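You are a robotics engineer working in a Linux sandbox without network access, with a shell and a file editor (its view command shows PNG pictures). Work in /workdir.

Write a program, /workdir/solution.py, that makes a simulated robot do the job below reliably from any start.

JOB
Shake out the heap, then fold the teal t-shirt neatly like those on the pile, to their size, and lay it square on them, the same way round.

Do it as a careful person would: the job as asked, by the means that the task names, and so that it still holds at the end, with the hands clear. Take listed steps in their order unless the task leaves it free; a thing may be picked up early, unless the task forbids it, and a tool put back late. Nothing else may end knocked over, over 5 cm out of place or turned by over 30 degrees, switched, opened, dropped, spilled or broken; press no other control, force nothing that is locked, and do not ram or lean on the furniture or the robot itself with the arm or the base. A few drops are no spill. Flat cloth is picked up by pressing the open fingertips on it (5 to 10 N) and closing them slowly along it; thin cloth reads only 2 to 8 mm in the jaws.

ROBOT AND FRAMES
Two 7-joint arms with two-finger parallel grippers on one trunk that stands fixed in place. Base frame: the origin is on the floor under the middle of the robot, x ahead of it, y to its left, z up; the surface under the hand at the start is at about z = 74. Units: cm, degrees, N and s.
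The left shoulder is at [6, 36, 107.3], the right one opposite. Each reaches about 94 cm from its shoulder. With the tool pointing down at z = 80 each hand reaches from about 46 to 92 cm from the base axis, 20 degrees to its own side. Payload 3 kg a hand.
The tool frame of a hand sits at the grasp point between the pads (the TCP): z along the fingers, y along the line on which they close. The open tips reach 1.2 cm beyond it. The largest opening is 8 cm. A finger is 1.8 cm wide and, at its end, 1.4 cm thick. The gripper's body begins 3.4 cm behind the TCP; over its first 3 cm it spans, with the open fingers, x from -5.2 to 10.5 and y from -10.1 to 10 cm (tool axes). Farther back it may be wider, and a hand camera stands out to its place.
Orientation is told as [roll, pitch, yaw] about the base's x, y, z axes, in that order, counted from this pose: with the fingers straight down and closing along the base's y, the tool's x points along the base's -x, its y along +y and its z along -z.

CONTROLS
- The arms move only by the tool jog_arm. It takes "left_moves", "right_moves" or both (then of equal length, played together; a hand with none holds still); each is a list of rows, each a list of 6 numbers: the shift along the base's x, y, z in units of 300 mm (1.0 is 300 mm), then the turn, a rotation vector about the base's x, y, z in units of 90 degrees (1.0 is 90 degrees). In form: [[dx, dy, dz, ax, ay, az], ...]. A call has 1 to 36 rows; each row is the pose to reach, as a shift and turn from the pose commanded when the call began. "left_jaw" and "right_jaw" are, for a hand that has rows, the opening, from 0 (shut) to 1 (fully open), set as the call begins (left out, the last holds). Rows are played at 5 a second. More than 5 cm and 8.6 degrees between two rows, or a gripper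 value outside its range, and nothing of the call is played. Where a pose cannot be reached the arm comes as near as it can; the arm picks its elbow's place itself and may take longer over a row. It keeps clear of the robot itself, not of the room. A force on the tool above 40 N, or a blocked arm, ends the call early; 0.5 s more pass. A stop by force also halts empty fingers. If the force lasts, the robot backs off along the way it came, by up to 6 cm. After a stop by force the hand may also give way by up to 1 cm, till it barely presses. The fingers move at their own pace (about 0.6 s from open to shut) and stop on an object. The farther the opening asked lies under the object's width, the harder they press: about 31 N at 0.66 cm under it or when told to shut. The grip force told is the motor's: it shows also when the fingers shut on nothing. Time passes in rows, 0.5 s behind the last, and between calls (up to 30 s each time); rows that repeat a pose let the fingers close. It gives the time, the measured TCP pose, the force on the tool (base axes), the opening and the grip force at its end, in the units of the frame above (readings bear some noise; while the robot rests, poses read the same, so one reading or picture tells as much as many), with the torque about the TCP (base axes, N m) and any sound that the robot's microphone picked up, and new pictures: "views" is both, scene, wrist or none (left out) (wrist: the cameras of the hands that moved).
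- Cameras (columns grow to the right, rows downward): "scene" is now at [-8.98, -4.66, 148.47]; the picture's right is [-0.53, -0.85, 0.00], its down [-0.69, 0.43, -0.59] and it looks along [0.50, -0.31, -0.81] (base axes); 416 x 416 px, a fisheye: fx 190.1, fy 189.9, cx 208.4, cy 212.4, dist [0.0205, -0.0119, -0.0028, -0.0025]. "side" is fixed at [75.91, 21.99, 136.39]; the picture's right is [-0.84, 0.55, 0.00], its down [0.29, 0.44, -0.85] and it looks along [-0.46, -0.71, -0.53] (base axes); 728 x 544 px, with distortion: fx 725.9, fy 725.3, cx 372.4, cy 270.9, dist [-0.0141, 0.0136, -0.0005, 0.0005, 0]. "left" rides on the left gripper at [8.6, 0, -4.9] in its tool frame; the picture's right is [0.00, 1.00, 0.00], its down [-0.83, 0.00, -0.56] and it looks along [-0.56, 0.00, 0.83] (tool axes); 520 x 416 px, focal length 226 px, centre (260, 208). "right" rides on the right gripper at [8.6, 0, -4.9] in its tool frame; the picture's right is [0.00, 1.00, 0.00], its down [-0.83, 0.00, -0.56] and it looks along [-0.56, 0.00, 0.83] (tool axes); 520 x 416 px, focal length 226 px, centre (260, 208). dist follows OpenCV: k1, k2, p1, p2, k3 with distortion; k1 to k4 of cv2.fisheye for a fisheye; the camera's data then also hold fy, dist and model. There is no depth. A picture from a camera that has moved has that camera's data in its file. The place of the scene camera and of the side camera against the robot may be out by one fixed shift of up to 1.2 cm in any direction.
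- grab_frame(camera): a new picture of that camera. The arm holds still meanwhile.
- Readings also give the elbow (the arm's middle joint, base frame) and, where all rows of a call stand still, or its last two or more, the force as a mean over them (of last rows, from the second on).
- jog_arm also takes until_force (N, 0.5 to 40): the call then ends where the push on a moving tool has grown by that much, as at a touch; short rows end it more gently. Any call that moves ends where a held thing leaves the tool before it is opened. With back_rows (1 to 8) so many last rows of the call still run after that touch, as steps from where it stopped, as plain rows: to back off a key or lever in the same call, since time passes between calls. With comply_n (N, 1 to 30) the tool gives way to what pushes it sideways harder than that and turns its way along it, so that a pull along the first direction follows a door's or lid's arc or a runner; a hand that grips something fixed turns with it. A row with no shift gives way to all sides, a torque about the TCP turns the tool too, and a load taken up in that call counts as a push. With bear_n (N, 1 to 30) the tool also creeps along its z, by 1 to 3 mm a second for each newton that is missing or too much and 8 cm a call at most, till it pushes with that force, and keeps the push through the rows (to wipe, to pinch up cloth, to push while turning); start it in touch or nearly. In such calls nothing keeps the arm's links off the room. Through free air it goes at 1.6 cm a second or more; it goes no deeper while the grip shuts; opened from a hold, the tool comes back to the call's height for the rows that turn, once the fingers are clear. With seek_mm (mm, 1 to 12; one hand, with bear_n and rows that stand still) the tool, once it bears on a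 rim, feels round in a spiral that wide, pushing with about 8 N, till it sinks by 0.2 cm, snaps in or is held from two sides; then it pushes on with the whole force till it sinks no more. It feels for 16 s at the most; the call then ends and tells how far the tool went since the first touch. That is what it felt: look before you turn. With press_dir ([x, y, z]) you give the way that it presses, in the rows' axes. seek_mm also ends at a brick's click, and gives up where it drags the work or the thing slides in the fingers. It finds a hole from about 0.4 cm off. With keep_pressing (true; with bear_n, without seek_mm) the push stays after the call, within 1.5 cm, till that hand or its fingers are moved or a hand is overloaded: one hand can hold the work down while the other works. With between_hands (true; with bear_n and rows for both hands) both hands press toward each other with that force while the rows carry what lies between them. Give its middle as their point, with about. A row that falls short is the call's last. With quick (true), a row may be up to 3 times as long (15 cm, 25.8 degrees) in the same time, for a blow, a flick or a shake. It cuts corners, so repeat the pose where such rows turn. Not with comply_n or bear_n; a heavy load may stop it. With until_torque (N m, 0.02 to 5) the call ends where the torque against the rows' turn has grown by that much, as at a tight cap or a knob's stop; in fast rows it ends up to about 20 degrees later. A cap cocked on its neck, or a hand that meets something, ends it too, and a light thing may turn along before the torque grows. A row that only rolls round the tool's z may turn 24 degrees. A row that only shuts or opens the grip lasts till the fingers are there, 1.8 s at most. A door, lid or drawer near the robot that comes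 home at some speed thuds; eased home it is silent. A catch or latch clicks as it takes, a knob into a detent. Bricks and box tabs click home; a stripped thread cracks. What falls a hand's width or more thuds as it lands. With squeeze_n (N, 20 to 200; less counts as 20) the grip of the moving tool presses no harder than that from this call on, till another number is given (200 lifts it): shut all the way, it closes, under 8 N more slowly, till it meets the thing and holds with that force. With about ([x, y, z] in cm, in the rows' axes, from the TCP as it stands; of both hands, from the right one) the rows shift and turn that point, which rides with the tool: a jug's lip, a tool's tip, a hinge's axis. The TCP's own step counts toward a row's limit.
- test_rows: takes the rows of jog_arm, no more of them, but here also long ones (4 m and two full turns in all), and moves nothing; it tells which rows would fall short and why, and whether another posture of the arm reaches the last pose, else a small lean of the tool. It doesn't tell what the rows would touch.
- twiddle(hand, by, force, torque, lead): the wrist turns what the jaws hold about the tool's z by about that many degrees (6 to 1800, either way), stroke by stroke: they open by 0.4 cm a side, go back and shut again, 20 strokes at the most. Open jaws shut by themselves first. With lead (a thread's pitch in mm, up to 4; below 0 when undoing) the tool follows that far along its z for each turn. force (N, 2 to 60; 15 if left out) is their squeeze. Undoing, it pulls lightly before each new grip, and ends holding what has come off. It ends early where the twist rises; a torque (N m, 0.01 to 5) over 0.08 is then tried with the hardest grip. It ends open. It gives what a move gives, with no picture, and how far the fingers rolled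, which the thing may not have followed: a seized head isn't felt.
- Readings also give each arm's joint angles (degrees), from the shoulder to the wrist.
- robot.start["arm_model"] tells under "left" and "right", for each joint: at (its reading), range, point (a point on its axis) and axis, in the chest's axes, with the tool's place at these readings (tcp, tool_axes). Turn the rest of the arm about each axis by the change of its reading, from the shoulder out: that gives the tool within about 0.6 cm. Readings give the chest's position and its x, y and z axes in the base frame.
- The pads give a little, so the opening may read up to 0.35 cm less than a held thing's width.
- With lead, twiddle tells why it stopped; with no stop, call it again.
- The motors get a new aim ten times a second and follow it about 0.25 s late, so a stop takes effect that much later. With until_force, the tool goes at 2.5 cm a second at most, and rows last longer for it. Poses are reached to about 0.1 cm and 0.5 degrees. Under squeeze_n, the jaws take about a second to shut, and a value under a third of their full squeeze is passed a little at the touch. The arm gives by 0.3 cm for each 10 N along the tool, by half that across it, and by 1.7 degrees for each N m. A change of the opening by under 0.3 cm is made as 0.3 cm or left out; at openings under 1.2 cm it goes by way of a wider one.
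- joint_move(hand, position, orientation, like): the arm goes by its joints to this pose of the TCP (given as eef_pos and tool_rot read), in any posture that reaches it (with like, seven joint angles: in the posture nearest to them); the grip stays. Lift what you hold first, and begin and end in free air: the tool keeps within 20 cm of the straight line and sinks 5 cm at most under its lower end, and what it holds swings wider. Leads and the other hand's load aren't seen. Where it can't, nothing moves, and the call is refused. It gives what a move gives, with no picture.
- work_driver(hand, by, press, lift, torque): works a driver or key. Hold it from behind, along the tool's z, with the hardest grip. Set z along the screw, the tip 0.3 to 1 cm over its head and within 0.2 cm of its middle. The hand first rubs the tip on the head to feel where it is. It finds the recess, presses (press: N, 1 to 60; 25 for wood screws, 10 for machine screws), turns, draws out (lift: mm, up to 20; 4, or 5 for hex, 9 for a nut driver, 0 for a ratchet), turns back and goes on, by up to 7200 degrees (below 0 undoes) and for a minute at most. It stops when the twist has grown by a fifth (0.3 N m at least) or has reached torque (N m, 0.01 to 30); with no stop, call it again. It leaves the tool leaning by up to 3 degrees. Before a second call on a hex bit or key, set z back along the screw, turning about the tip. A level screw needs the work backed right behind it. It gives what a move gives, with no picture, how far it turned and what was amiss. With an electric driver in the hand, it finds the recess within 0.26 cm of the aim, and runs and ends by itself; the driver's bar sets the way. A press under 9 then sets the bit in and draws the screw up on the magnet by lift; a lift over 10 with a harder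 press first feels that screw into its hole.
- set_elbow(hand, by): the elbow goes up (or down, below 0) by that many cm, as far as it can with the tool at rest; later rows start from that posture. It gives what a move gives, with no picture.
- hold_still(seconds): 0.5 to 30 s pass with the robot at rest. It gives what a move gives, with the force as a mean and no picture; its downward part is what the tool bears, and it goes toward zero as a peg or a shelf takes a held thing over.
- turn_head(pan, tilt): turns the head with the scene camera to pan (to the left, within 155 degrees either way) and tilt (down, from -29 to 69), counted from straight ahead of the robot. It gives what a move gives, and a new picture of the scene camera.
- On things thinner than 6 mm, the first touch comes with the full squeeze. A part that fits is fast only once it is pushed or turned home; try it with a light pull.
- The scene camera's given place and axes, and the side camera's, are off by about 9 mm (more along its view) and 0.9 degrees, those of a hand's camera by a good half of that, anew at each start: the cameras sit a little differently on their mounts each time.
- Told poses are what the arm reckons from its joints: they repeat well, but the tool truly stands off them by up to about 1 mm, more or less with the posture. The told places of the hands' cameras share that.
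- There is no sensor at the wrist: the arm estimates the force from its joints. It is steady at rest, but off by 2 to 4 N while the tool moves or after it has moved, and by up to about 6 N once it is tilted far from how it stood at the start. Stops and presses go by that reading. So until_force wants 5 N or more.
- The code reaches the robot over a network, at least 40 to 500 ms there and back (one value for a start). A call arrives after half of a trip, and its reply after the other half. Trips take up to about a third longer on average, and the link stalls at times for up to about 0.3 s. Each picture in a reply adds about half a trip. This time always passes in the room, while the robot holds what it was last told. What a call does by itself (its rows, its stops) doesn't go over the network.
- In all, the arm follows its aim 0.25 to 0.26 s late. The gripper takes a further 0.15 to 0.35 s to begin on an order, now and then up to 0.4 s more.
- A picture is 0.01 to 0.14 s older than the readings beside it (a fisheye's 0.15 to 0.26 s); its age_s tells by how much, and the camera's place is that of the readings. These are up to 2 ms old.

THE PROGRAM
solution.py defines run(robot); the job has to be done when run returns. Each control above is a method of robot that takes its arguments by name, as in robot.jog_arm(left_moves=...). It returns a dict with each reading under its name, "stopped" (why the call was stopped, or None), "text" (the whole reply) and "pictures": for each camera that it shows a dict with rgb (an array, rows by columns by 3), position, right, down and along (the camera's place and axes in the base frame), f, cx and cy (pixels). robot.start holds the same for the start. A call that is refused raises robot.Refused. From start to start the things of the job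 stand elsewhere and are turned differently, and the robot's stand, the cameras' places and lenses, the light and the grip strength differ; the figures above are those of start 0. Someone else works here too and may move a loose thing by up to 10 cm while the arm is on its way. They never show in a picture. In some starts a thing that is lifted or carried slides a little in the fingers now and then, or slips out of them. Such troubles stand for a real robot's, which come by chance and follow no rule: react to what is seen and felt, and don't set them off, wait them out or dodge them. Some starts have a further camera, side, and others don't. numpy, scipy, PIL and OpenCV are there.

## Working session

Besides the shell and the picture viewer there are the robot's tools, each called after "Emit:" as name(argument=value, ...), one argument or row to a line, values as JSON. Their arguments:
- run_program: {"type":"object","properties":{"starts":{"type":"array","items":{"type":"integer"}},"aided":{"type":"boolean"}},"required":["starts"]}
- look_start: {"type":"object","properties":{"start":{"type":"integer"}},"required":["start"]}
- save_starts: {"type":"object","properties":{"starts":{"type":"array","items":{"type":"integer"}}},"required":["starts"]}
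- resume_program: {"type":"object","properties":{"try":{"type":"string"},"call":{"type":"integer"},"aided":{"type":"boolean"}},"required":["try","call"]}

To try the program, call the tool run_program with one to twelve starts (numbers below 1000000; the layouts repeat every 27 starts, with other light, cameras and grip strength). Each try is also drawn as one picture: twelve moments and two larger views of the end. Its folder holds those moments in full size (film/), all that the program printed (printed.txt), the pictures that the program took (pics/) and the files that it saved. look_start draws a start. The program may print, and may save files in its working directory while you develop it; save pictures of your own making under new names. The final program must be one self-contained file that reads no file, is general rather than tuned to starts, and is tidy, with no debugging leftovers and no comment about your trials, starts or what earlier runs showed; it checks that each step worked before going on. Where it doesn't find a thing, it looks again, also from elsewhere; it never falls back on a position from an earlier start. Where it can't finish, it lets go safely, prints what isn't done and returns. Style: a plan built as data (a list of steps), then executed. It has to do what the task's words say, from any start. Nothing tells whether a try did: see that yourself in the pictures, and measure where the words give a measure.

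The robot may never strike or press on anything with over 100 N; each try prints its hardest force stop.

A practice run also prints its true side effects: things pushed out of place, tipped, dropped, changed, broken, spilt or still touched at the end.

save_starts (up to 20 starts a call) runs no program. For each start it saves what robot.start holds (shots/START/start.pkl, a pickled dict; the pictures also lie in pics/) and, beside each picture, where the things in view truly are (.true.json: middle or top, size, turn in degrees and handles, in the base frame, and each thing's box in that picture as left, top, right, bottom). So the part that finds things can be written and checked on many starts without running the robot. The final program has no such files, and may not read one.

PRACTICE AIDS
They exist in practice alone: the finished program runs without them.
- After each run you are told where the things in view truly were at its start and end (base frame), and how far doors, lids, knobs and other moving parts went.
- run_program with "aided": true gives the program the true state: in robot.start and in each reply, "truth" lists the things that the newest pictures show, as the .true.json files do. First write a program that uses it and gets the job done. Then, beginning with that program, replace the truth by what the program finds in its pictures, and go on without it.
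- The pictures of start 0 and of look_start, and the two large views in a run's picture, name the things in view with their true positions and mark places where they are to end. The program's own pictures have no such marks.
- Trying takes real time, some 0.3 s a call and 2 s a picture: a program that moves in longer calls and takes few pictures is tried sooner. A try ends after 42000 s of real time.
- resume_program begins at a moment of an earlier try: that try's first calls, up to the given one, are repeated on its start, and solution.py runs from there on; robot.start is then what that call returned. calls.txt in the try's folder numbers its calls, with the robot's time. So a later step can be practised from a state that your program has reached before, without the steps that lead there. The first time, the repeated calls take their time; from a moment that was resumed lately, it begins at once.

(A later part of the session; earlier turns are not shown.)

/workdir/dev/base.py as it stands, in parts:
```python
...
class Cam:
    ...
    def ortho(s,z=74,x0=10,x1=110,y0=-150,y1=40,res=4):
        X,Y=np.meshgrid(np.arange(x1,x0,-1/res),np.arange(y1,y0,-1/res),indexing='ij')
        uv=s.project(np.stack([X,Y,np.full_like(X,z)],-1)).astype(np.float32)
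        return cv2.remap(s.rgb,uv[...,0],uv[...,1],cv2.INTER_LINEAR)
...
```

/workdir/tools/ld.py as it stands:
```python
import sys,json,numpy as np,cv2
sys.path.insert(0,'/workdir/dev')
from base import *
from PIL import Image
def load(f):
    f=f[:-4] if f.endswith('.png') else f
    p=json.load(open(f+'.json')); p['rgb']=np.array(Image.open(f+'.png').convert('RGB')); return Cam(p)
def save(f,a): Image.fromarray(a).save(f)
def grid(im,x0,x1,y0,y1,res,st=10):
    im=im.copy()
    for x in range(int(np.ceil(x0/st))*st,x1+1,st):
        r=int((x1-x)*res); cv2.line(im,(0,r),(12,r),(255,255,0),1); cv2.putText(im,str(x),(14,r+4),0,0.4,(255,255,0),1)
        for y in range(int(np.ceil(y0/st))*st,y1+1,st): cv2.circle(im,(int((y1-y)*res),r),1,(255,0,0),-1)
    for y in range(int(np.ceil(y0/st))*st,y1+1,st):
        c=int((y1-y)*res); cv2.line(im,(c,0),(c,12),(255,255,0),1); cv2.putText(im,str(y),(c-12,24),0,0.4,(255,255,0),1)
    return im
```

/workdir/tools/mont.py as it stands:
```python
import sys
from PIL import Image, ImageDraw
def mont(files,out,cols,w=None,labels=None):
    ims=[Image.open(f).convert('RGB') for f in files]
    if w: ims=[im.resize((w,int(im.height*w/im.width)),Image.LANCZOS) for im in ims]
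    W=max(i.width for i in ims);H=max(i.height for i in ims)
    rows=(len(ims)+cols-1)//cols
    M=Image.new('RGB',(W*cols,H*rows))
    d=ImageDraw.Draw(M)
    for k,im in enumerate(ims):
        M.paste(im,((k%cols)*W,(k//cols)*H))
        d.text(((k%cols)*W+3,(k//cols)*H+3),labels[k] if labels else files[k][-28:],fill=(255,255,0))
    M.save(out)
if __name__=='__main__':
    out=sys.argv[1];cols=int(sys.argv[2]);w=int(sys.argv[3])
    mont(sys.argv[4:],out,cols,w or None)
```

Emit:
run_program(
  starts=[0,1,2,3,4,5,6,7,8,9,10,12],
  aided=true,
)

```text
start 0: the program ran to its end; ended at 58 s after 16 calls; force stops 0; side effects: none; picture: runs/006_start0/film.png
truly, at the start (base frame, cm): teal t-shirt middle [58.0, -39.7, 78.4], its own corners (two of the hem, then the upper outer ends) [[48.6, -40.5, 74.4], [59.1, -37.9, 74.2], [50.0, -52.3, 75.2], [51.1, -33.8, 74.1]], the middle of its top edge [68.9, -42.9, 74.5], 12% lying open; folded teal t-shirt middle [53.8, -6.5, 76.9], turned -87.0 degrees; folded teal t-shirt middle [55.4, -5.8, 74.9], turned -90.0 degrees
truly, at the end (base frame, cm): teal t-shirt middle [41.8, -27.6, 76.0], its own corners (two of the hem, then the upper outer ends) [[26.1, 10.4, 74.2], [54.7, -21.7, 76.6], [23.7, -60.4, 75.0], [71.4, -13.5, 78.4]], the middle of its top edge [56.4, -46.5, 74.2], 59% lying open

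start 1: the program ran to its end; ended at 54 s after 19 calls; force stops 0; side effects: band tee is still touched; picture: runs/006_start1/film.png
truly, at the start (base frame, cm): teal t-shirt middle [58.0, -39.7, 78.4], its own corners (two of the hem, then the upper outer ends) [[48.6, -40.5, 74.4], [59.1, -37.9, 74.2], [50.0, -52.3, 75.2], [51.1, -33.8, 74.1]], the middle of its top edge [68.9, -42.9, 74.5], 12% lying open; folded teal t-shirt middle [43.2, -10.6, 76.9], turned -89.0 degrees; folded teal t-shirt middle [44.9, -10.1, 74.9], turned -91.0 degrees
truly, at the end (base frame, cm): teal t-shirt middle [48.1, 33.7, 124.4], its own corners (two of the hem, then the upper outer ends) [[49.7, 27.9, 109.6], [43.4, 35.6, 86.4], [49.1, 35.3, 98.0], [48.6, 35.6, 157.2]], the middle of its top edge [56.3, 41.2, 133.5], 9% lying open

start 2: the program ran to its end; ended at 55 s after 16 calls; force stops 0; side effects: none; picture: runs/006_start2/film.png
truly, at the start (base frame, cm): teal t-shirt middle [58.0, -39.7, 78.4], its own corners (two of the hem, then the upper outer ends) [[48.6, -40.5, 74.4], [59.1, -37.9, 74.2], [50.0, -52.3, 75.2], [51.1, -33.8, 74.1]], the middle of its top edge [68.9, -42.9, 74.5], 12% lying open; folded teal t-shirt middle [47.5, -12.5, 76.9], turned -89.0 degrees; folded teal t-shirt middle [49.2, -12.0, 74.9], turned -92.0 degrees
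truly, at the end (base frame, cm): teal t-shirt middle [38.1, -22.7, 76.5], its own corners (two of the hem, then the upper outer ends) [[22.1, 6.0, 67.6], [50.1, -13.0, 78.1], [23.1, -57.4, 75.4], [66.6, -6.3, 78.6]], the middle of its top edge [54.9, -40.5, 74.3], 59% lying open

start 3: the program ran to its end; ended at 55 s after 20 calls; force stops 0; side effects: band tee is still touched; picture: runs/006_start3/film.png
truly, at the start (base frame, cm): teal t-shirt middle [58.0, -39.7, 78.4], its own corners (two of the hem, then the upper outer ends) [[48.6, -40.5, 74.4], [59.1, -37.9, 74.2], [50.0, -52.3, 75.2], [51.1, -33.8, 74.1]], the middle of its top edge [68.9, -42.9, 74.5], 12% lying open; folded teal t-shirt middle [55.4, -7.1, 76.9], turned -95.0 degrees; folded teal t-shirt middle [57.1, -7.4, 74.9], turned -97.0 degrees
truly, at the end (base frame, cm): teal t-shirt middle [48.2, 35.5, 124.0], its own corners (two of the hem, then the upper outer ends) [[50.7, 31.6, 88.1], [55.5, 37.0, 111.8], [48.0, 37.8, 156.6], [46.7, 38.7, 96.5]], the middle of its top edge [59.2, 36.8, 129.7], 7% lying open

start 4: the program ran to its end; ended at 51 s after 16 calls; force stops 0; side effects: none; picture: runs/006_start4/film.png
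truly, at the start (base frame, cm): teal t-shirt middle [58.0, -39.7, 78.4], its own corners (two of the hem, then the upper outer ends) [[48.6, -40.5, 74.4], [59.1, -37.9, 74.2], [50.0, -52.3, 75.2], [51.1, -33.8, 74.1]], the middle of its top edge [68.9, -42.9, 74.5], 12% lying open; folded teal t-shirt middle [48.2, -10.5, 76.9], turned -100.0 degrees; folded teal t-shirt middle [49.7, -10.3, 74.9], turned -103.0 degrees
truly, at the end (base frame, cm): teal t-shirt middle [57.2, -26.5, 76.2], its own corners (two of the hem, then the upper outer ends) [[67.6, 9.2, 75.7], [42.4, -19.7, 79.2], [71.2, -62.3, 75.4], [29.6, -9.5, 78.3]], the middle of its top edge [39.8, -44.1, 74.2], 61% lying open

start 5: the program ran to its end; ended at 63 s after 19 calls; force stops 0; side effects: band tee is still touched; picture: runs/006_start5/film.png
truly, at the start (base frame, cm): teal t-shirt middle [58.0, -39.7, 78.4], its own corners (two of the hem, then the upper outer ends) [[48.6, -40.5, 74.4], [59.1, -37.9, 74.2], [50.0, -52.3, 75.2], [51.1, -33.8, 74.1]], the middle of its top edge [68.9, -42.9, 74.5], 12% lying open; folded teal t-shirt middle [48.9, -7.8, 76.9], turned -88.0 degrees; folded teal t-shirt middle [50.5, -7.1, 74.9], turned -90.0 degrees; purple patch plug middle [56.5, 31.4, 74.6], turned 90.0 degrees
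truly, at the end (base frame, cm): teal t-shirt middle [48.0, 33.8, 124.1], its own corners (two of the hem, then the upper outer ends) [[52.9, 29.9, 110.4], [44.8, 35.6, 86.3], [48.5, 34.8, 96.9], [47.0, 36.3, 157.0]], the middle of its top edge [56.2, 38.3, 131.3], 9% lying open

start 6: the program ran to its end; ended at 47 s after 16 calls; force stops 0; side effects: none; picture: runs/006_start6/film.png
truly, at the start (base frame, cm): teal t-shirt middle [58.0, -39.7, 78.4], its own corners (two of the hem, then the upper outer ends) [[48.6, -40.5, 74.4], [59.1, -37.9, 74.2], [50.0, -52.3, 75.2], [51.1, -33.8, 74.1]], the middle of its top edge [68.9, -42.9, 74.5], 12% lying open; folded teal t-shirt middle [52.6, -7.5, 76.9], turned -88.0 degrees; folded teal t-shirt middle [54.3, -6.9, 74.9], turned -91.0 degrees
truly, at the end (base frame, cm): teal t-shirt middle [37.6, -60.0, 76.6], its own corners (two of the hem, then the upper outer ends) [[35.6, -53.9, 74.9], [26.1, -64.4, 78.0], [70.7, -59.0, 74.8], [27.0, -71.4, 74.1]], the middle of its top edge [35.3, -49.7, 74.3], 25% lying open

start 7: the program ran to its end; ended at 46 s after 16 calls; force stops 0; side effects: none; picture: runs/006_start7/film.png
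truly, at the start (base frame, cm): teal t-shirt middle [58.0, -39.7, 78.4], its own corners (two of the hem, then the upper outer ends) [[48.6, -40.5, 74.4], [59.1, -37.9, 74.2], [50.0, -52.3, 75.2], [51.1, -33.8, 74.1]], the middle of its top edge [68.9, -42.9, 74.5], 12% lying open; folded teal t-shirt middle [55.7, -12.6, 76.9], turned -82.0 degrees; folded teal t-shirt middle [57.1, -11.2, 74.9], turned -85.0 degrees
truly, at the end (base frame, cm): teal t-shirt middle [60.4, -14.9, 78.9], its own corners (two of the hem, then the upper outer ends) [[68.7, -48.7, 75.4], [42.7, -22.4, 78.1], [37.3, -10.5, 78.1], [58.0, -10.9, 81.0]], the middle of its top edge [44.1, -11.8, 81.2], 33% lying open

start 8: the program ran to its end; ended at 44 s after 16 calls; force stops 0; side effects: none; picture: runs/006_start8/film.png
truly, at the start (base frame, cm): teal t-shirt middle [58.0, -39.7, 78.4], its own corners (two of the hem, then the upper outer ends) [[48.6, -40.5, 74.4], [59.1, -37.9, 74.2], [50.0, -52.3, 75.2], [51.1, -33.8, 74.1]], the middle of its top edge [68.9, -42.9, 74.5], 12% lying open; folded teal t-shirt middle [54.0, -9.4, 76.9], turned -84.0 degrees; folded teal t-shirt middle [55.5, -8.2, 74.9], turned -87.0 degrees
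truly, at the end (base frame, cm): teal t-shirt middle [41.7, -26.5, 76.1], its own corners (two of the hem, then the upper outer ends) [[22.3, 5.2, 74.2], [53.7, -19.6, 78.8], [23.7, -59.6, 75.8], [71.8, -12.9, 78.7]], the middle of its top edge [56.2, -45.6, 74.2], 60% lying open

start 9: the program ran to its end; ended at 55 s after 19 calls; force stops 0; side effects: band tee is still touched; picture: runs/006_start9/film.png
truly, at the start (base frame, cm): teal t-shirt middle [58.0, -39.7, 78.4], its own corners (two of the hem, then the upper outer ends) [[48.6, -40.5, 74.4], [59.1, -37.9, 74.2], [50.0, -52.3, 75.2], [51.1, -33.8, 74.1]], the middle of its top edge [68.9, -42.9, 74.5], 12% lying open; folded teal t-shirt middle [45.4, -12.9, 76.9], turned -89.0 degrees; folded teal t-shirt middle [47.1, -12.3, 74.9], turned -91.0 degrees
truly, at the end (base frame, cm): teal t-shirt middle [48.5, 33.8, 124.8], its own corners (two of the hem, then the upper outer ends) [[53.7, 28.1, 110.5], [38.1, 29.2, 87.0], [54.1, 35.2, 98.5], [47.5, 37.1, 156.9]], the middle of its top edge [45.7, 40.2, 133.6], 8% lying open

start 10: the program ran to its end; ended at 50 s after 16 calls; force stops 0; side effects: none; picture: runs/006_start10/film.png
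truly, at the start (base frame, cm): teal t-shirt middle [58.0, -39.7, 78.4], its own corners (two of the hem, then the upper outer ends) [[48.6, -40.5, 74.4], [59.1, -37.9, 74.2], [50.0, -52.3, 75.2], [51.1, -33.8, 74.1]], the middle of its top edge [68.9, -42.9, 74.5], 12% lying open; folded teal t-shirt middle [56.2, -10.0, 76.9], turned -91.0 degrees; folded teal t-shirt middle [57.9, -9.8, 74.9], turned -94.0 degrees
truly, at the end (base frame, cm): teal t-shirt middle [42.1, -27.3, 76.1], its own corners (two of the hem, then the upper outer ends) [[68.0, -1.2, 78.3], [70.2, -46.3, 74.2], [27.3, -61.3, 75.1], [35.9, 0.2, 74.1]], the middle of its top edge [44.0, -30.5, 74.8], 61% lying open

start 12: the program ran to its end; ended at 53 s after 16 calls; force stops 0; side effects: none; picture: runs/006_start12/film.png
truly, at the start (base frame, cm): teal t-shirt middle [58.0, -39.7, 78.4], its own corners (two of the hem, then the upper outer ends) [[48.6, -40.5, 74.4], [59.1, -37.9, 74.2], [50.0, -52.3, 75.2], [51.1, -33.8, 74.1]], the middle of its top edge [68.9, -42.9, 74.5], 12% lying open; folded teal t-shirt middle [52.9, -11.3, 76.9], turned -87.0 degrees; folded teal t-shirt middle [54.5, -10.6, 74.9], turned -90.0 degrees
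truly, at the end (base frame, cm): teal t-shirt middle [56.5, -26.7, 76.5], its own corners (two of the hem, then the upper outer ends) [[68.5, 10.6, 74.8], [39.8, -21.4, 78.8], [71.0, -61.6, 75.2], [32.3, -9.5, 74.1]], the middle of its top edge [39.3, -43.9, 74.2], 60% lying open
```

```bash
cd /workdir; cat runs/006_start0/log.txt | cut -c1-230
```

```text
start 0
#1 turn_head t=1.5 w=5  | l [40.92, -3.75, 104.59] F[0.0, 0.0, -0.1] o7.99 | r [37.16, -45.54, 104.01] F[0.3, 0.0, -0.3] o7.99
    T [[48.6, -40.5, 74.4], [59.1, -37.9, 74.2], [50.0, -52.3, 75.2], [51.1, -33.8, 74.1]] neck [68.9, -42.9, 74.5] open 0.12 top 88.4
    P [53.8, -6.5, 76.9] -87.0
#2 jog_arm t=4.7 w=39  | l [58.95, 21.03, 100.06] F[1.3, 1.1, 1.0] o7.99 | r [50.5, -51.45, 79.89] F[0.6, -0.9, -0.9] o7.99
    T [[48.6, -40.5, 74.4], [59.1, -37.9, 74.2], [50.0, -52.3, 75.2], [51.1, -33.8, 74.1]] neck [68.9, -42.9, 74.5] open 0.12 top 88.4
    P [53.8, -6.5, 76.9] -87.0
#3 jog_arm t=6.0 w=84  | l [58.93, 21.04, 100.01] F[1.3, 1.6, 0.7] o7.99 | r [50.53, -51.57, 76.29] F[-0.4, -1.4, -0.2] o7.99
#4 jog_arm t=9.6 w=324  | l [58.93, 21.04, 100.0] F[1.3, 1.5, 0.6] o7.99 | r [50.62, -51.64, 75.75] F[0.4, -0.9, 6.9] o0.34
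    T [[48.5, -40.5, 74.4], [59.1, -38.0, 74.2], [50.5, -51.7, 74.4], [51.1, -33.7, 74.1]] neck [69.0, -43.2, 74.4] open 0.12 top 88.3
    P [53.8, -6.5, 76.9] -87.0
#5 jog_arm t=13.9 w=392  | l [58.94, 21.05, 100.01] F[1.7, 1.6, -0.5] o7.99 | r [41.86, 0.05, 181.7] F[2.6, -1.3, -0.4] o0.34
    T [[39.4, 1.4, 108.1], [48.6, -7.6, 131.0], [42.8, 1.1, 181.7], [52.3, -8.1, 115.2]] neck [35.3, -5.2, 146.2] open 0.07 top 184.2
    P [53.8, -6.5, 76.9] -87.0
#6 jog_arm t=24.7 w=577  | l [58.95, 21.03, 100.0] F[1.1, 1.5, 0.4] o7.99 | r [41.92, 0.04, 181.75] F[1.3, -0.6, -0.8] o0.34
    T [[38.0, 6.8, 108.3], [49.2, -2.5, 130.4], [42.9, 1.1, 181.7], [51.9, -1.6, 114.6]] neck [35.3, -2.9, 145.8] open 0.07 top 184.2
    P [53.8, -6.5, 76.9] -87.0
#7 jog_arm t=27.1 w=109  | l [59.06, 20.83, 100.01] F[0.8, 2.3, -0.7] o7.99 | r [41.98, 0.05, 165.61] F[3.8, 0.2, -1.5] o0.34
    T [[37.7, 6.0, 91.4], [48.6, -2.6, 113.7], [42.9, 1.1, 165.3], [51.8, -2.3, 97.9]] neck [34.8, -2.6, 129.3] open 0.07 top 167.7
    P [53.8, -6.5, 76.9] -87.0
#8 jog_arm t=29.1 w=93  | l [43.93, 27.13, 100.03] F[1.2, 1.3, -0.9] o7.99 | r [41.94, 0.03, 165.6] F[2.4, -1.2, -1.9] o0.34
    T [[38.1, 7.0, 91.6], [48.4, -3.0, 113.8], [42.9, 1.1, 165.3], [51.5, -2.6, 97.9]] neck [34.7, -2.0, 129.2] open 0.07 top 167.6
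    P [53.8, -6.5, 76.9] -87.0
lowest [38.60824742  5.36082474 92.        ] truth [38.1  7.  91.6]
#9 jog_arm t=31.2 w=95  | l [38.59, 3.79, 94.98] F[-0.5, 1.9, -1.4] o7.99 | r [41.93, 0.03, 165.58] F[2.5, 0.2, -1.6] o0.34
    T [[37.5, 4.7, 91.3], [48.6, -3.4, 113.7], [42.9, 1.1, 165.2], [51.7, -2.7, 97.9]] neck [34.8, -2.0, 129.2] open 0.07 top 167.6
    P [53.8, -6.5, 76.9] -87.0
#10 jog_arm t=37.1 w=313  | l [38.63, 3.8, 95.01] F[-0.3, 1.8, -1.8] o0.41 | r [41.95, 0.03, 165.58] F[2.5, 0.0, -1.4] o0.34
    T [[36.9, 5.5, 91.7], [48.7, -2.5, 113.7], [42.9, 1.1, 165.2], [51.7, -2.0, 97.9]] neck [35.0, -3.0, 129.2] open 0.07 top 167.6
    P [53.8, -6.5, 76.9] -87.0
L 70.74857030357575
#11 jog_arm t=39.8 w=160  | l [47.98, 34.49, 159.9] F[-2.2, -0.3, -3.6] o0.41 | r [47.93, -34.33, 160.02] F[0.1, 0.6, -1.4] o0.34
    T [[46.1, 34.7, 156.0], [47.8, 9.3, 127.9], [48.7, -33.3, 159.3], [51.0, 19.4, 116.3]] neck [49.6, -16.0, 126.4] open 0.15 top 162.8
#12 jog_arm t=43.9 w=199  | l [48.08, 34.38, 159.94] F[-0.9, 0.4, -2.8] o0.41 | r [48.0, -34.32, 160.01] F[1.9, -0.2, -0.2] o0.34
    T [[46.6, 34.7, 155.9], [47.7, 9.3, 127.8], [48.7, -33.3, 159.3], [50.6, 19.4, 116.3]] neck [48.3, -16.1, 126.3] open 0.14 top 162.9
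#13 jog_arm t=46.6 w=125  | l [69.96, 5.93, 144.99] F[-1.9, 0.0, -3.6] o0.41 | r [69.99, -61.85, 145.0] F[0.9, -0.9, -0.5] o0.34
    T [[68.1, 5.7, 141.0], [68.2, -19.9, 113.3], [71.2, -61.8, 144.2], [66.4, -9.3, 101.8]] neck [68.1, -44.5, 111.4] open 0.17 top 148.0
#14 jog_arm t=51.8 w=223  | l [26.98, 5.92, 82.06] F[-1.0, 0.1, -0.9] o0.41 | r [26.98, -61.89, 82.06] F[0.5, 0.0, -0.5] o0.34
    T [[22.9, 6.9, 80.5], [54.7, -21.8, 76.6], [27.2, -61.8, 80.6], [71.4, -13.5, 78.4]] neck [56.3, -46.6, 74.2] open 0.57 top 84.8
    P [53.8, -6.5, 76.9] -87.0
#15 jog_arm t=53.8 w=78  | l [26.99, 5.92, 82.06] F[-1.1, 0.3, -0.7] o7.99 | r [27.04, -61.86, 82.04] F[1.0, -0.7, 0.7] o7.99
#16 jog_arm t=57.4 w=10  | l [51.97, -2.11, 125.99] F[0.8, 1.1, 2.1] o7.99 | r [54.99, -50.09, 135.02] F[0.7, 0.5, -1.2] o7.99
    T [[26.1, 10.4, 74.2], [54.7, -21.7, 76.6], [23.7, -60.4, 75.0], [71.4, -13.5, 78.4]] neck [56.4, -46.5, 74.2] open 0.59 top 80.3
```

```bash
cd /workdir; for s in 0 1 2 3 4 5 6 7 8 9 10 12; do echo -n "$s: "; grep '^#' runs/006_start$s/log.txt | sed -E 's/.* t=([0-9.]+) w=([0-9]+).*/\1 \2/' | awk '{printf "%.1f ", $1-p; p=$1; w+=$2} END {print " wall",w}'; done; cat runs/006_start0/calls.txt | tr '\n' ';'; grep -E '^(lowest|L )' runs/006*/log.txt; python3 tools/mont.py /tmp/m1.png 4 400 runs/006_start0/p0{05_scene,07_left,08_left,09_left,10_scene,11_scene,12_scene,13_scene,14_scene,16_scene,16_left,16_right}.png
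```

```text
0: 1.5 3.2 1.3 3.6 4.3 10.8 2.4 2.0 2.1 5.9 2.7 4.1 2.7 5.2 2.0 3.6  wall 2826
1: 1.6 2.7 3.7 2.9 2.1 1.7 1.9 2.9 6.5 2.8 3.5 2.1 2.1 3.1 2.3 2.1 1.8 3.4 4.3  wall 3194
2: 1.5 3.1 1.2 5.7 4.0 11.3 1.7 1.8 2.5 2.6 2.5 3.8 2.7 4.8 1.9 3.5  wall 2760
3: 1.4 3.4 1.0 3.3 3.6 6.3 1.8 1.7 2.7 2.2 2.6 3.4 2.2 1.6 3.2 1.7 2.5 2.6 2.3 5.2  wall 3150
4: 1.4 3.0 1.2 5.5 3.8 9.1 2.1 1.7 1.7 2.3 2.5 3.7 2.5 5.5 2.7 2.3  wall 2669
5: 1.6 3.1 2.9 3.3 2.5 2.4 2.5 3.2 4.9 3.9 4.8 2.7 2.5 3.7 2.6 3.1 3.1 3.8 5.6  wall 3346
6: 1.4 3.2 1.2 2.0 3.8 8.6 1.5 1.7 2.3 1.8 2.4 3.6 2.5 5.5 2.7 2.4  wall 2401
7: 1.4 2.6 1.0 5.6 4.1 5.4 2.6 2.3 1.9 2.5 1.7 3.2 2.5 4.7 2.4 2.2  wall 3039
8: 1.5 3.2 1.0 2.2 3.4 4.9 1.6 1.7 1.8 2.5 2.5 3.7 2.6 4.9 1.9 4.6  wall 2304
9: 1.4 2.9 3.7 3.7 2.9 1.8 2.1 3.0 6.6 2.9 3.4 2.2 2.3 2.8 1.9 2.2 1.9 2.8 4.3  wall 3147
10: 1.5 3.2 1.4 5.7 3.6 5.3 2.0 2.0 2.5 1.8 2.8 4.0 3.0 5.2 1.9 3.9  wall 2474
12: 1.5 3.2 1.1 2.0 3.9 11.0 2.1 1.8 2.7 3.1 2.5 3.8 2.5 5.6 2.9 2.9  wall 2596
1 1.5 s turn_head;2 4.7 s jog_arm;3 6.0 s jog_arm;4 9.6 s jog_arm;5 13.9 s jog_arm;6 24.7 s jog_arm;7 27.1 s jog_arm;8 29.1 s jog_arm;9 31.2 s jog_arm;10 37.1 s jog_arm;11 39.8 s jog_arm;12 43.9 s jog_arm;13 46.6 s jog_arm;14 51.8 s jog_arm;15 53.8 s jog_arm;16 57.4 s jog_arm;runs/006_start0/log.txt:lowest [38.60824742  5.36082474 92.        ] truth [38.1  7.  91.6]
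runs/006_start0/log.txt:L 70.74857030357575
runs/006_start1/log.txt:lowest [38.50543478 -5.17391304 91.        ] truth [36.3  4.2 92.1]
runs/006_start1/log.txt:L 37.48046557875181
runs/006_start1/log.txt:lowest [ 37.8         -9.62857143 105.        ] truth [ 38.4  -3.6 109. ]
runs/006_start1/log.txt:L 74.54270453907613
runs/006_start10/log.txt:lowest [ 40.23055556   0.53611111 111.        ] truth [ 38.8   6.9 107. ]
runs/006_start10/log.txt:L 67.61624139213892
runs/006_start12/log.txt:lowest [38.10144928  4.63768116 92.        ] truth [38.1  6.9 91.6]
runs/006_start12/log.txt:L 71.24723713941474
runs/006_start2/log.txt:lowest [ 42.14628297  -1.76498801 109.        ] truth [ 41.8   7.6 105.3]
runs/006_start2/log.txt:L 68.37214271909284
runs/006_start3/log.txt:lowest [38.48076923  1.61538462 92.        ] truth [38.4  5.7 90.8]
runs/006_start3/log.txt:L 57.98603711239456
runs/006_start3/log.txt:lowest [ 38.33333333 -10.35294118 102.        ] truth [ 46.   -7.4 111.5]
runs/006_start3/log.txt:L 77.66555607217397
runs/006_start4/log.txt:lowest [41.69387755  5.         93.        ] truth [41.6  8.  91.9]
runs/006_start4/log.txt:L 71.0868482913682
runs/006_start5/log.txt:lowest [39.01061008 -8.20689655 91.        ] truth [38.   5.6 91.5]
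runs/006_start5/log.txt:L 37.95359930230598
runs/006_start5/log.txt:lowest [ 36.7375  -8.8625 105.    ] truth [ 37.2  -2.5 109.1]
runs/006_start5/log.txt:L 74.47674603525586
runs/006_start6/log.txt:lowest [ 41.12758621   0.97241379 110.        ] truth [ 40.3   7.8 107.2]
runs/006_start6/log.txt:L 67.30139077314821
runs/006_start7/log.txt:lowest [ 33.921875  -10.9453125 129.       ] truth [ 48.    4.2 107.1]
runs/006_start7/log.txt:L 39.491637089388945
runs/006_start8/log.txt:lowest [39.03333333  4.81666667 94.        ] truth [37.6  5.9 91.7]
runs/006_start8/log.txt:L 69.78955437599527
runs/006_start9/log.txt:lowest [36.85185185 -8.63333333 91.        ] truth [37.4  5.3 91.8]
runs/006_start9/log.txt:L 37.48826082922492
runs/006_start9/log.txt:lowest [ 36.83908046  -9.27586207 105.        ] truth [ 34.4 -10.8 109.9]
runs/006_start9/log.txt:L 74.60874546593047
```

View /tmp/m1.png

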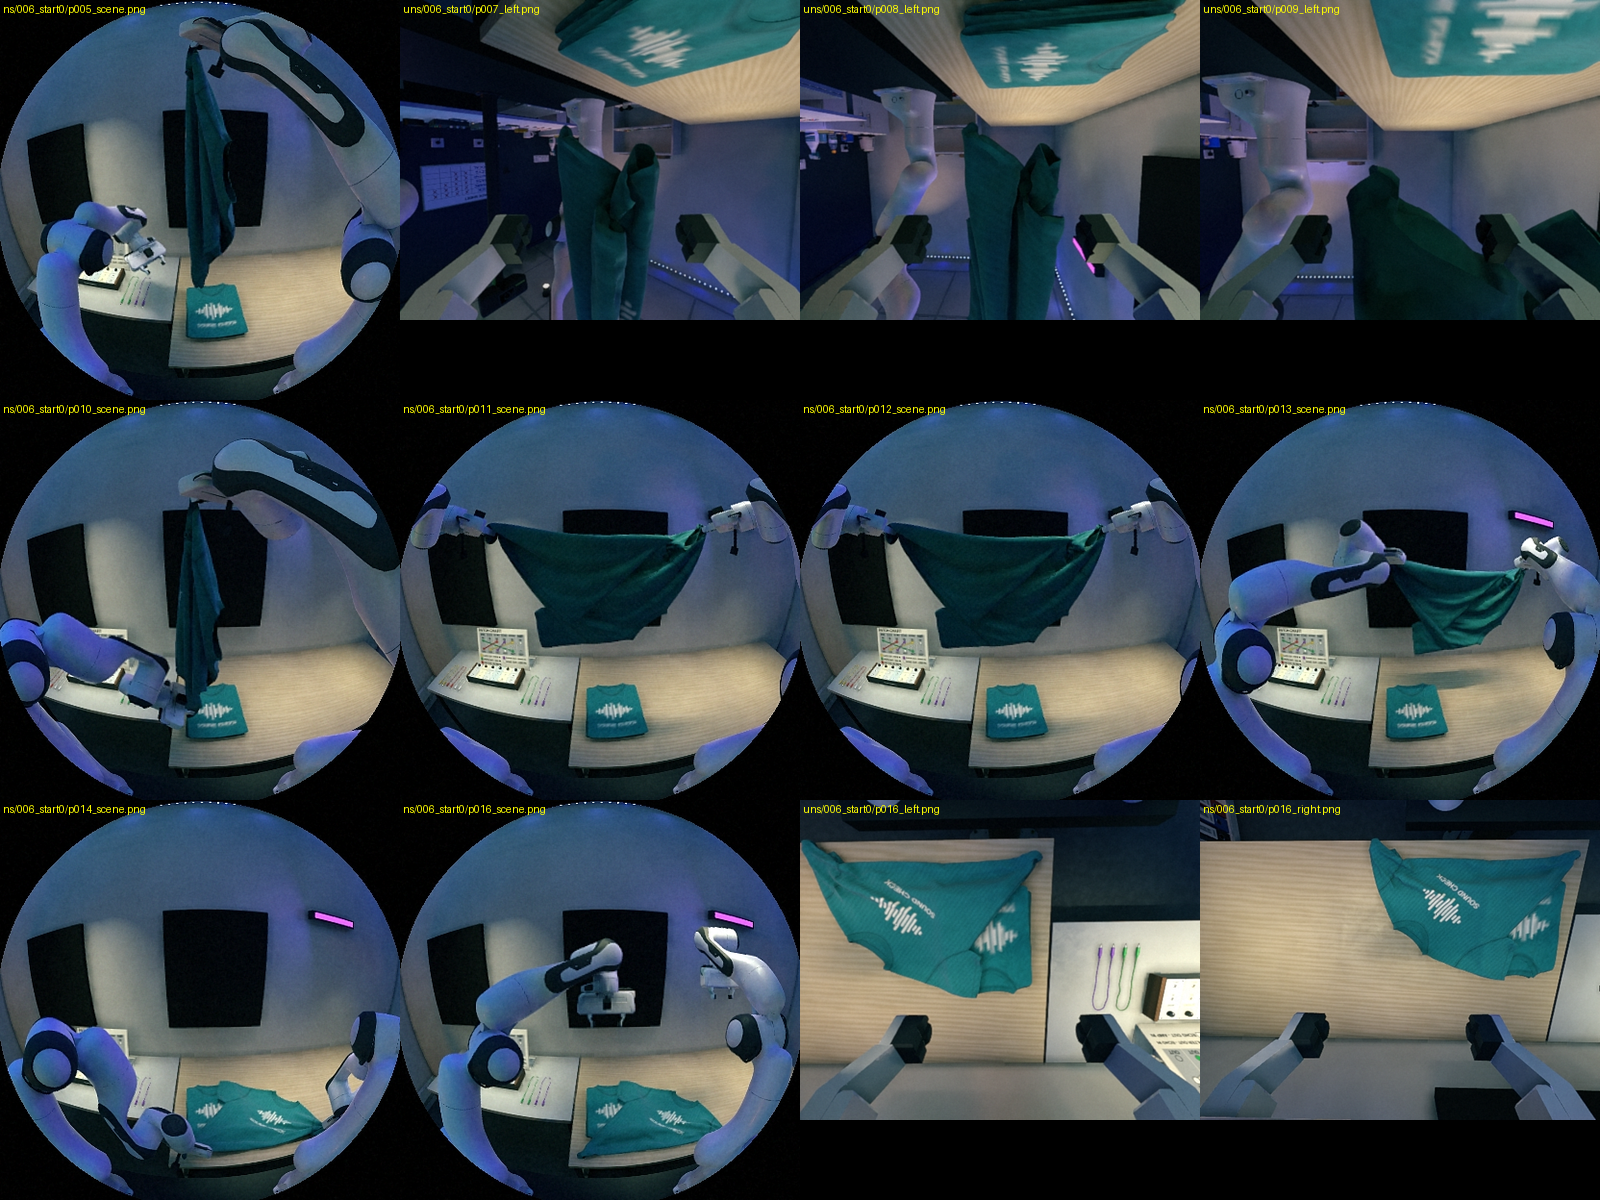

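```bash
cd /workdir/tools; cat > t.py <<'E'
from ld import *
o=[]
for s in (0,10,4,2):
    c=load(f'../runs/006_start{s}/p016_right'); im=c.ortho(74.3,15,85,-75,20,8)
    im=np.clip(255*(im/255.)**.75*1.1,0,255).astype(np.uint8)
    o.append(grid(im,15,85,-75,20,8))
save('/tmp/m1.png',np.vstack([np.hstack(o[:2]),np.hstack(o[2:])]))
E
python3 t.py; cd ..; python3 tools/mont.py /tmp/m2.png 4 400 runs/006_start{10,2,7,1}/p012_scene.png runs/006_start{1,3,5,9}/p018_scene.png; grep -A1 -E '^#1[12] ' runs/006_start10/log.txt | cut -c1-200;  grep -A1 -E '^#1[4-8] ' runs/006_start1/log.txt | cut -c1-200
```

```text
#11 jog_arm t=31.8 w=151  | l [48.01, 32.76, 159.95] F[-2.1, -3.4, 0.7] o0.19 | r [47.95, -32.74, 159.99] F[-1.9, 1.7, -1.8] o0.38
    T [[46.0, 28.8, 114.7], [55.7, -11.2, 111.9], [48.6, -31.7, 159.4], [49.3, 31.8, 151.8]] neck [49.2, -1.2, 140.2] open 0.16 top 161.5
#12 jog_arm t=35.8 w=201  | l [48.0, 32.78, 159.96] F[-2.3, -4.1, 2.3] o0.19 | r [47.95, -32.76, 160.02] F[-2.2, 0.8, -2.9] o0.38
    T [[46.8, 28.8, 114.7], [47.8, -18.3, 109.6], [48.7, -31.7, 159.4], [49.6, 31.9, 151.9]] neck [49.3, -1.2, 140.3] open 0.15 top 161.6
#14 jog_arm t=39.6 w=123  | l [41.98, -0.03, 181.99] F[0.7, -3.2, -3.2] o0.33 | r [59.06, -21.06, 99.95] F[-3.0, 5.3, 3.0] o8.0
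    T [[45.7, -7.3, 132.3], [38.6, -1.5, 109.1], [43.0, -1.1, 121.3], [43.6, -1.5, 179.9]] neck [51.9, 3.6, 156.6] open 0.09 top 184.1
--
#15 jog_arm t=41.9 w=75  | l [41.97, -0.0, 181.99] F[1.9, -1.7, -2.3] o0.33 | r [43.94, -27.02, 99.99] F[-2.2, 7.2, 2.9] o8.0
    T [[45.4, -8.9, 132.4], [38.4, -3.6, 109.0], [43.8, -2.3, 121.4], [43.6, -1.4, 179.9]] neck [51.3, 4.2, 156.6] open 0.09 top 184.1
--
#16 jog_arm t=44.0 w=71  | l [42.03, -0.04, 181.96] F[1.1, -3.1, -2.1] o0.33 | r [37.78, -8.11, 108.0] F[-0.7, 4.9, 2.9] o8.0
    T [[45.1, -8.7, 132.4], [38.6, -3.5, 109.0], [43.5, -2.1, 121.4], [43.6, -1.5, 179.9]] neck [51.6, 3.8, 156.5] open 0.09 top 184.1
--
#17 jog_arm t=45.8 w=62  | l [41.99, -0.02, 181.96] F[1.0, -3.0, -2.7] o0.33 | r [37.79, -8.14, 107.98] F[-0.3, 5.7, 2.8] o0.0
    T [[45.1, -8.8, 132.4], [38.8, -3.3, 109.0], [43.4, -2.2, 121.3], [43.6, -1.5, 179.9]] neck [51.6, 3.9, 156.5] open 0.09 top 184.1
--
#18 jog_arm t=49.2 w=100  | l [47.94, 36.2, 160.07] F[1.1, -1.6, -2.1] o0.33 | r [48.0, -36.22, 159.96] F[-1.3, 2.1, 3.2] o0.0
    T [[49.2, 28.4, 109.5], [41.4, 33.2, 86.7], [50.9, 36.4, 97.9], [48.6, 35.6, 157.2]] neck [52.3, 43.1, 133.5] open 0.09 top 162.1Traceback (most recent call last):
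  File "/workdir/tools/mont.py", line 16, in <module>
    mont(sys.argv[4:],out,cols,w or None)
    ~~~~^^^^^^^^^^^^^^^^^^^^^^^^^^^^^^^^^
  File "/workdir/tools/mont.py", line 4, in mont
    ims=[Image.open(f).convert('RGB') for f in files]
         ~~~~~~~~~~^^^
    fp = builtins.open(filename, "rb")
FileNotFoundError: [Errno 2] No such file or directory: 'runs/006_start1/p012_scene.png'
```

View /tmp/m1.png

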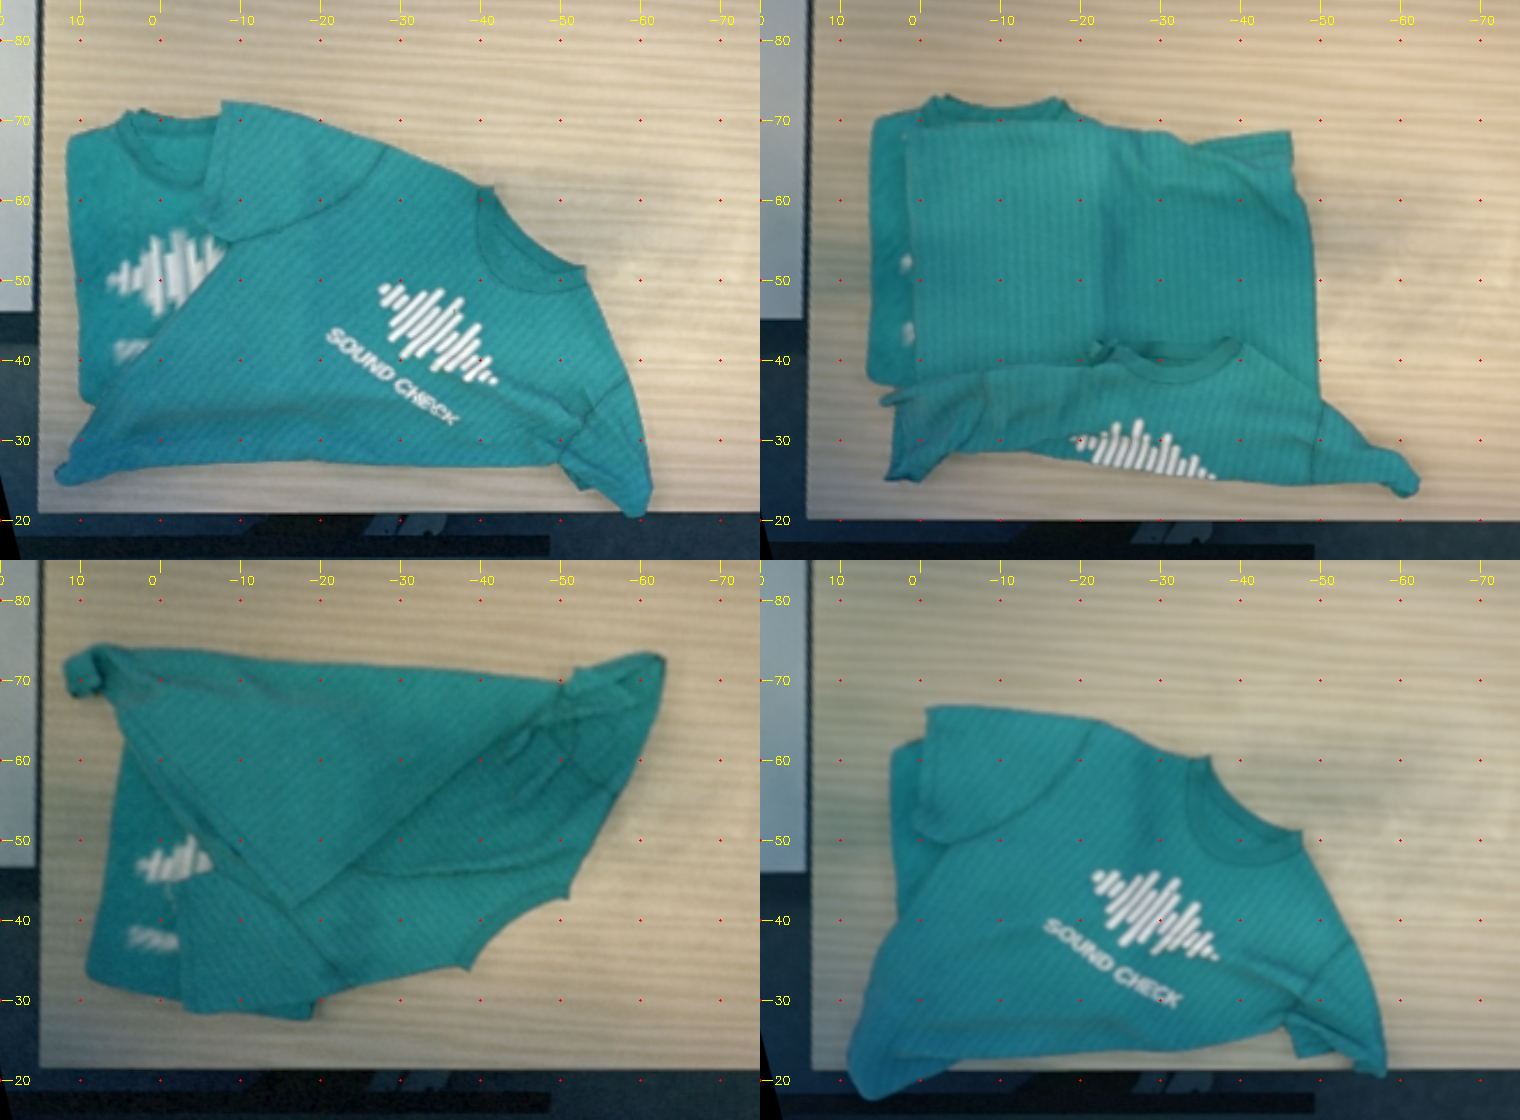

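View /tmp/m2.png

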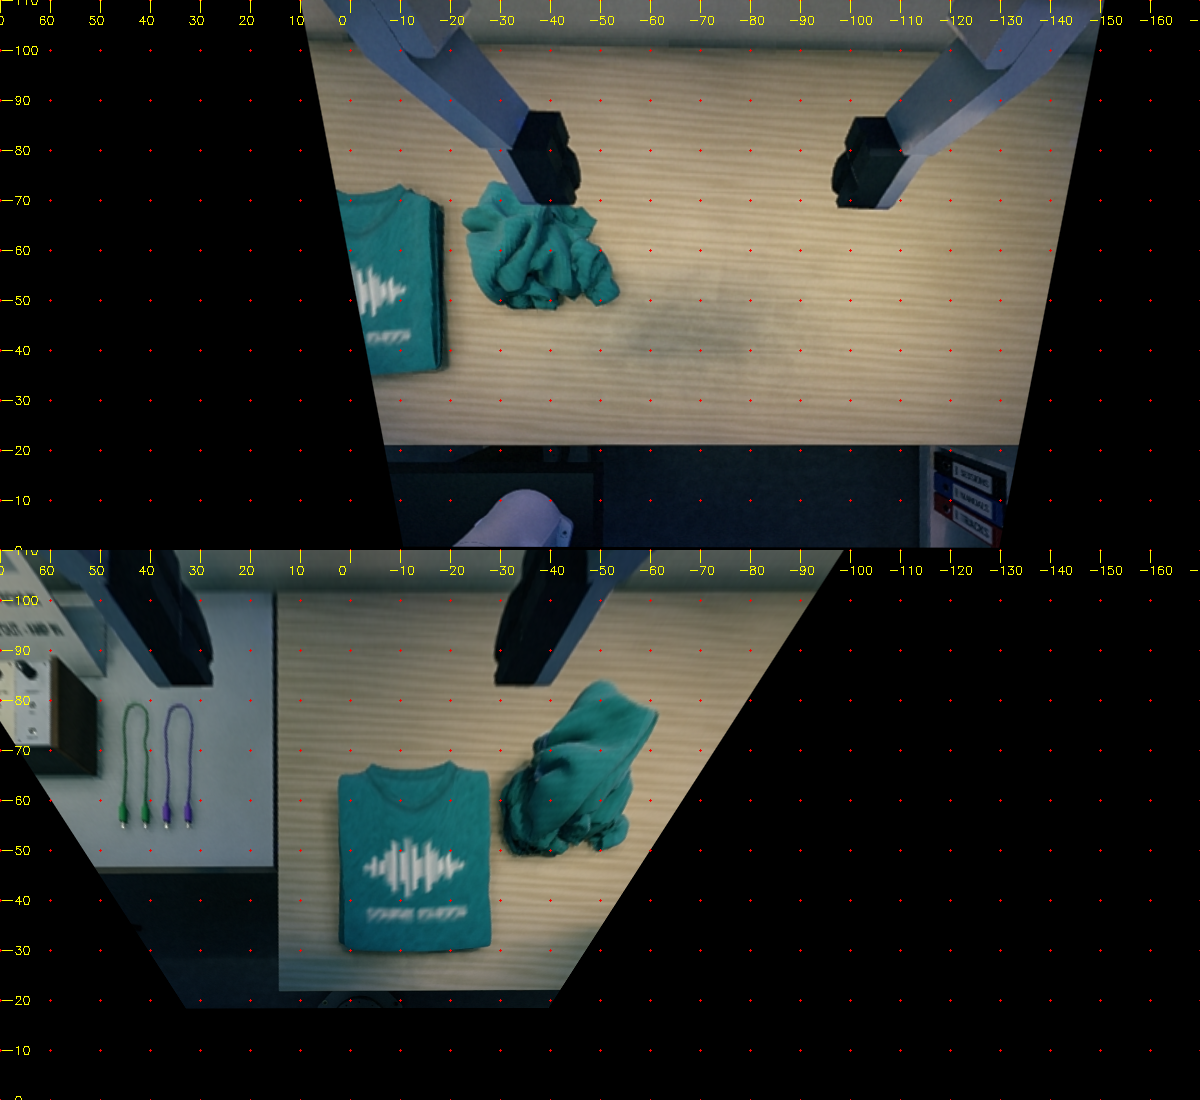

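```bash
cd /workdir; cat > solution.py <<'E'
import time
def run(robot):
    t=time.time(); robot.hold_still(seconds=5); print('wall',round(t%10000),round(time.time()%10000),robot.start['t'])
E
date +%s | tail -c 5
```

```text
9415
```

Emit:
resume_program(
  try="005_start0",
  call=10,
)

```text
start 0: the program ran to its end; ended at 22 s after 1 calls; force stops 0; side effects: none; picture: runs/007_start0/film.png
truly, at the start (base frame, cm): teal t-shirt middle [58.0, -39.7, 78.4], its own corners (two of the hem, then the upper outer ends) [[48.6, -40.5, 74.4], [59.1, -37.9, 74.2], [50.0, -52.3, 75.2], [51.1, -33.8, 74.1]], the middle of its top edge [68.9, -42.9, 74.5], 12% lying open; folded teal t-shirt middle [53.8, -6.5, 76.9], turned -87.0 degrees; folded teal t-shirt middle [55.4, -5.8, 74.9], turned -90.0 degrees
truly, at the end (base frame, cm): teal t-shirt middle [58.0, -39.7, 78.4], its own corners (two of the hem, then the upper outer ends) [[48.6, -40.5, 74.4], [59.1, -37.9, 74.2], [50.0, -52.3, 75.2], [51.1, -33.8, 74.1]], the middle of its top edge [68.9, -42.9, 74.5], 12% lying open; folded teal t-shirt middle [53.8, -6.5, 76.9], turned -87.0 degrees; folded teal t-shirt middle [55.4, -5.8, 74.9], turned -90.0 degrees
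wall 9521 9531 15.9
```

Emit:
resume_program(
  try="005_start4",
  call=10,
)

```text
start 4: the program ran to its end; ended at 20 s after 1 calls; force stops 0; side effects: none; picture: runs/008_start4/film.png
truly, at the start (base frame, cm): teal t-shirt middle [58.0, -39.7, 78.4], its own corners (two of the hem, then the upper outer ends) [[48.6, -40.5, 74.4], [59.1, -37.9, 74.2], [50.0, -52.3, 75.2], [51.1, -33.8, 74.1]], the middle of its top edge [68.9, -42.9, 74.5], 12% lying open; folded teal t-shirt middle [48.2, -10.5, 76.9], turned -100.0 degrees; folded teal t-shirt middle [49.7, -10.3, 74.9], turned -103.0 degrees
truly, at the end (base frame, cm): teal t-shirt middle [58.0, -39.7, 78.4], its own corners (two of the hem, then the upper outer ends) [[48.6, -40.5, 74.4], [59.1, -37.9, 74.2], [50.0, -52.3, 75.2], [51.1, -33.8, 74.1]], the middle of its top edge [68.9, -42.9, 74.5], 12% lying open; folded teal t-shirt middle [48.2, -10.5, 76.9], turned -100.0 degrees; folded teal t-shirt middle [49.7, -10.3, 74.9], turned -103.0 degrees
wall 9638 9647 14.6
```

Emit:
resume_program(
  try="005_start0",
  call=10,
)

```text
start 0: the program ran to its end; ended at 22 s after 1 calls; force stops 0; side effects: none; picture: runs/009_start0/film.png
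truly, at the start (base frame, cm): teal t-shirt middle [58.0, -39.7, 78.4], its own corners (two of the hem, then the upper outer ends) [[48.6, -40.5, 74.4], [59.1, -37.9, 74.2], [50.0, -52.3, 75.2], [51.1, -33.8, 74.1]], the middle of its top edge [68.9, -42.9, 74.5], 12% lying open; folded teal t-shirt middle [53.8, -6.5, 76.9], turned -87.0 degrees; folded teal t-shirt middle [55.4, -5.8, 74.9], turned -90.0 degrees
truly, at the end (base frame, cm): teal t-shirt middle [58.0, -39.7, 78.4], its own corners (two of the hem, then the upper outer ends) [[48.6, -40.5, 74.4], [59.1, -37.9, 74.2], [50.0, -52.3, 75.2], [51.1, -33.8, 74.1]], the middle of its top edge [68.9, -42.9, 74.5], 12% lying open; folded teal t-shirt middle [53.8, -6.5, 76.9], turned -87.0 degrees; folded teal t-shirt middle [55.4, -5.8, 74.9], turned -90.0 degrees
wall 9684 9694 15.9
```

```bash
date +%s | tail -c 5; ls /workdir/runs
```

```text
9708
003_start7
004_start0
005_start0
005_start1
005_start10
005_start11
005_start13
005_start2
005_start3
005_start4
005_start5
005_start6
005_start7
005_start8
006_start0
006_start1
006_start10
006_start12
006_start2
006_start3
006_start4
006_start5
006_start6
006_start7
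006_start8
006_start9
007_start0
008_start4
009_start0
```

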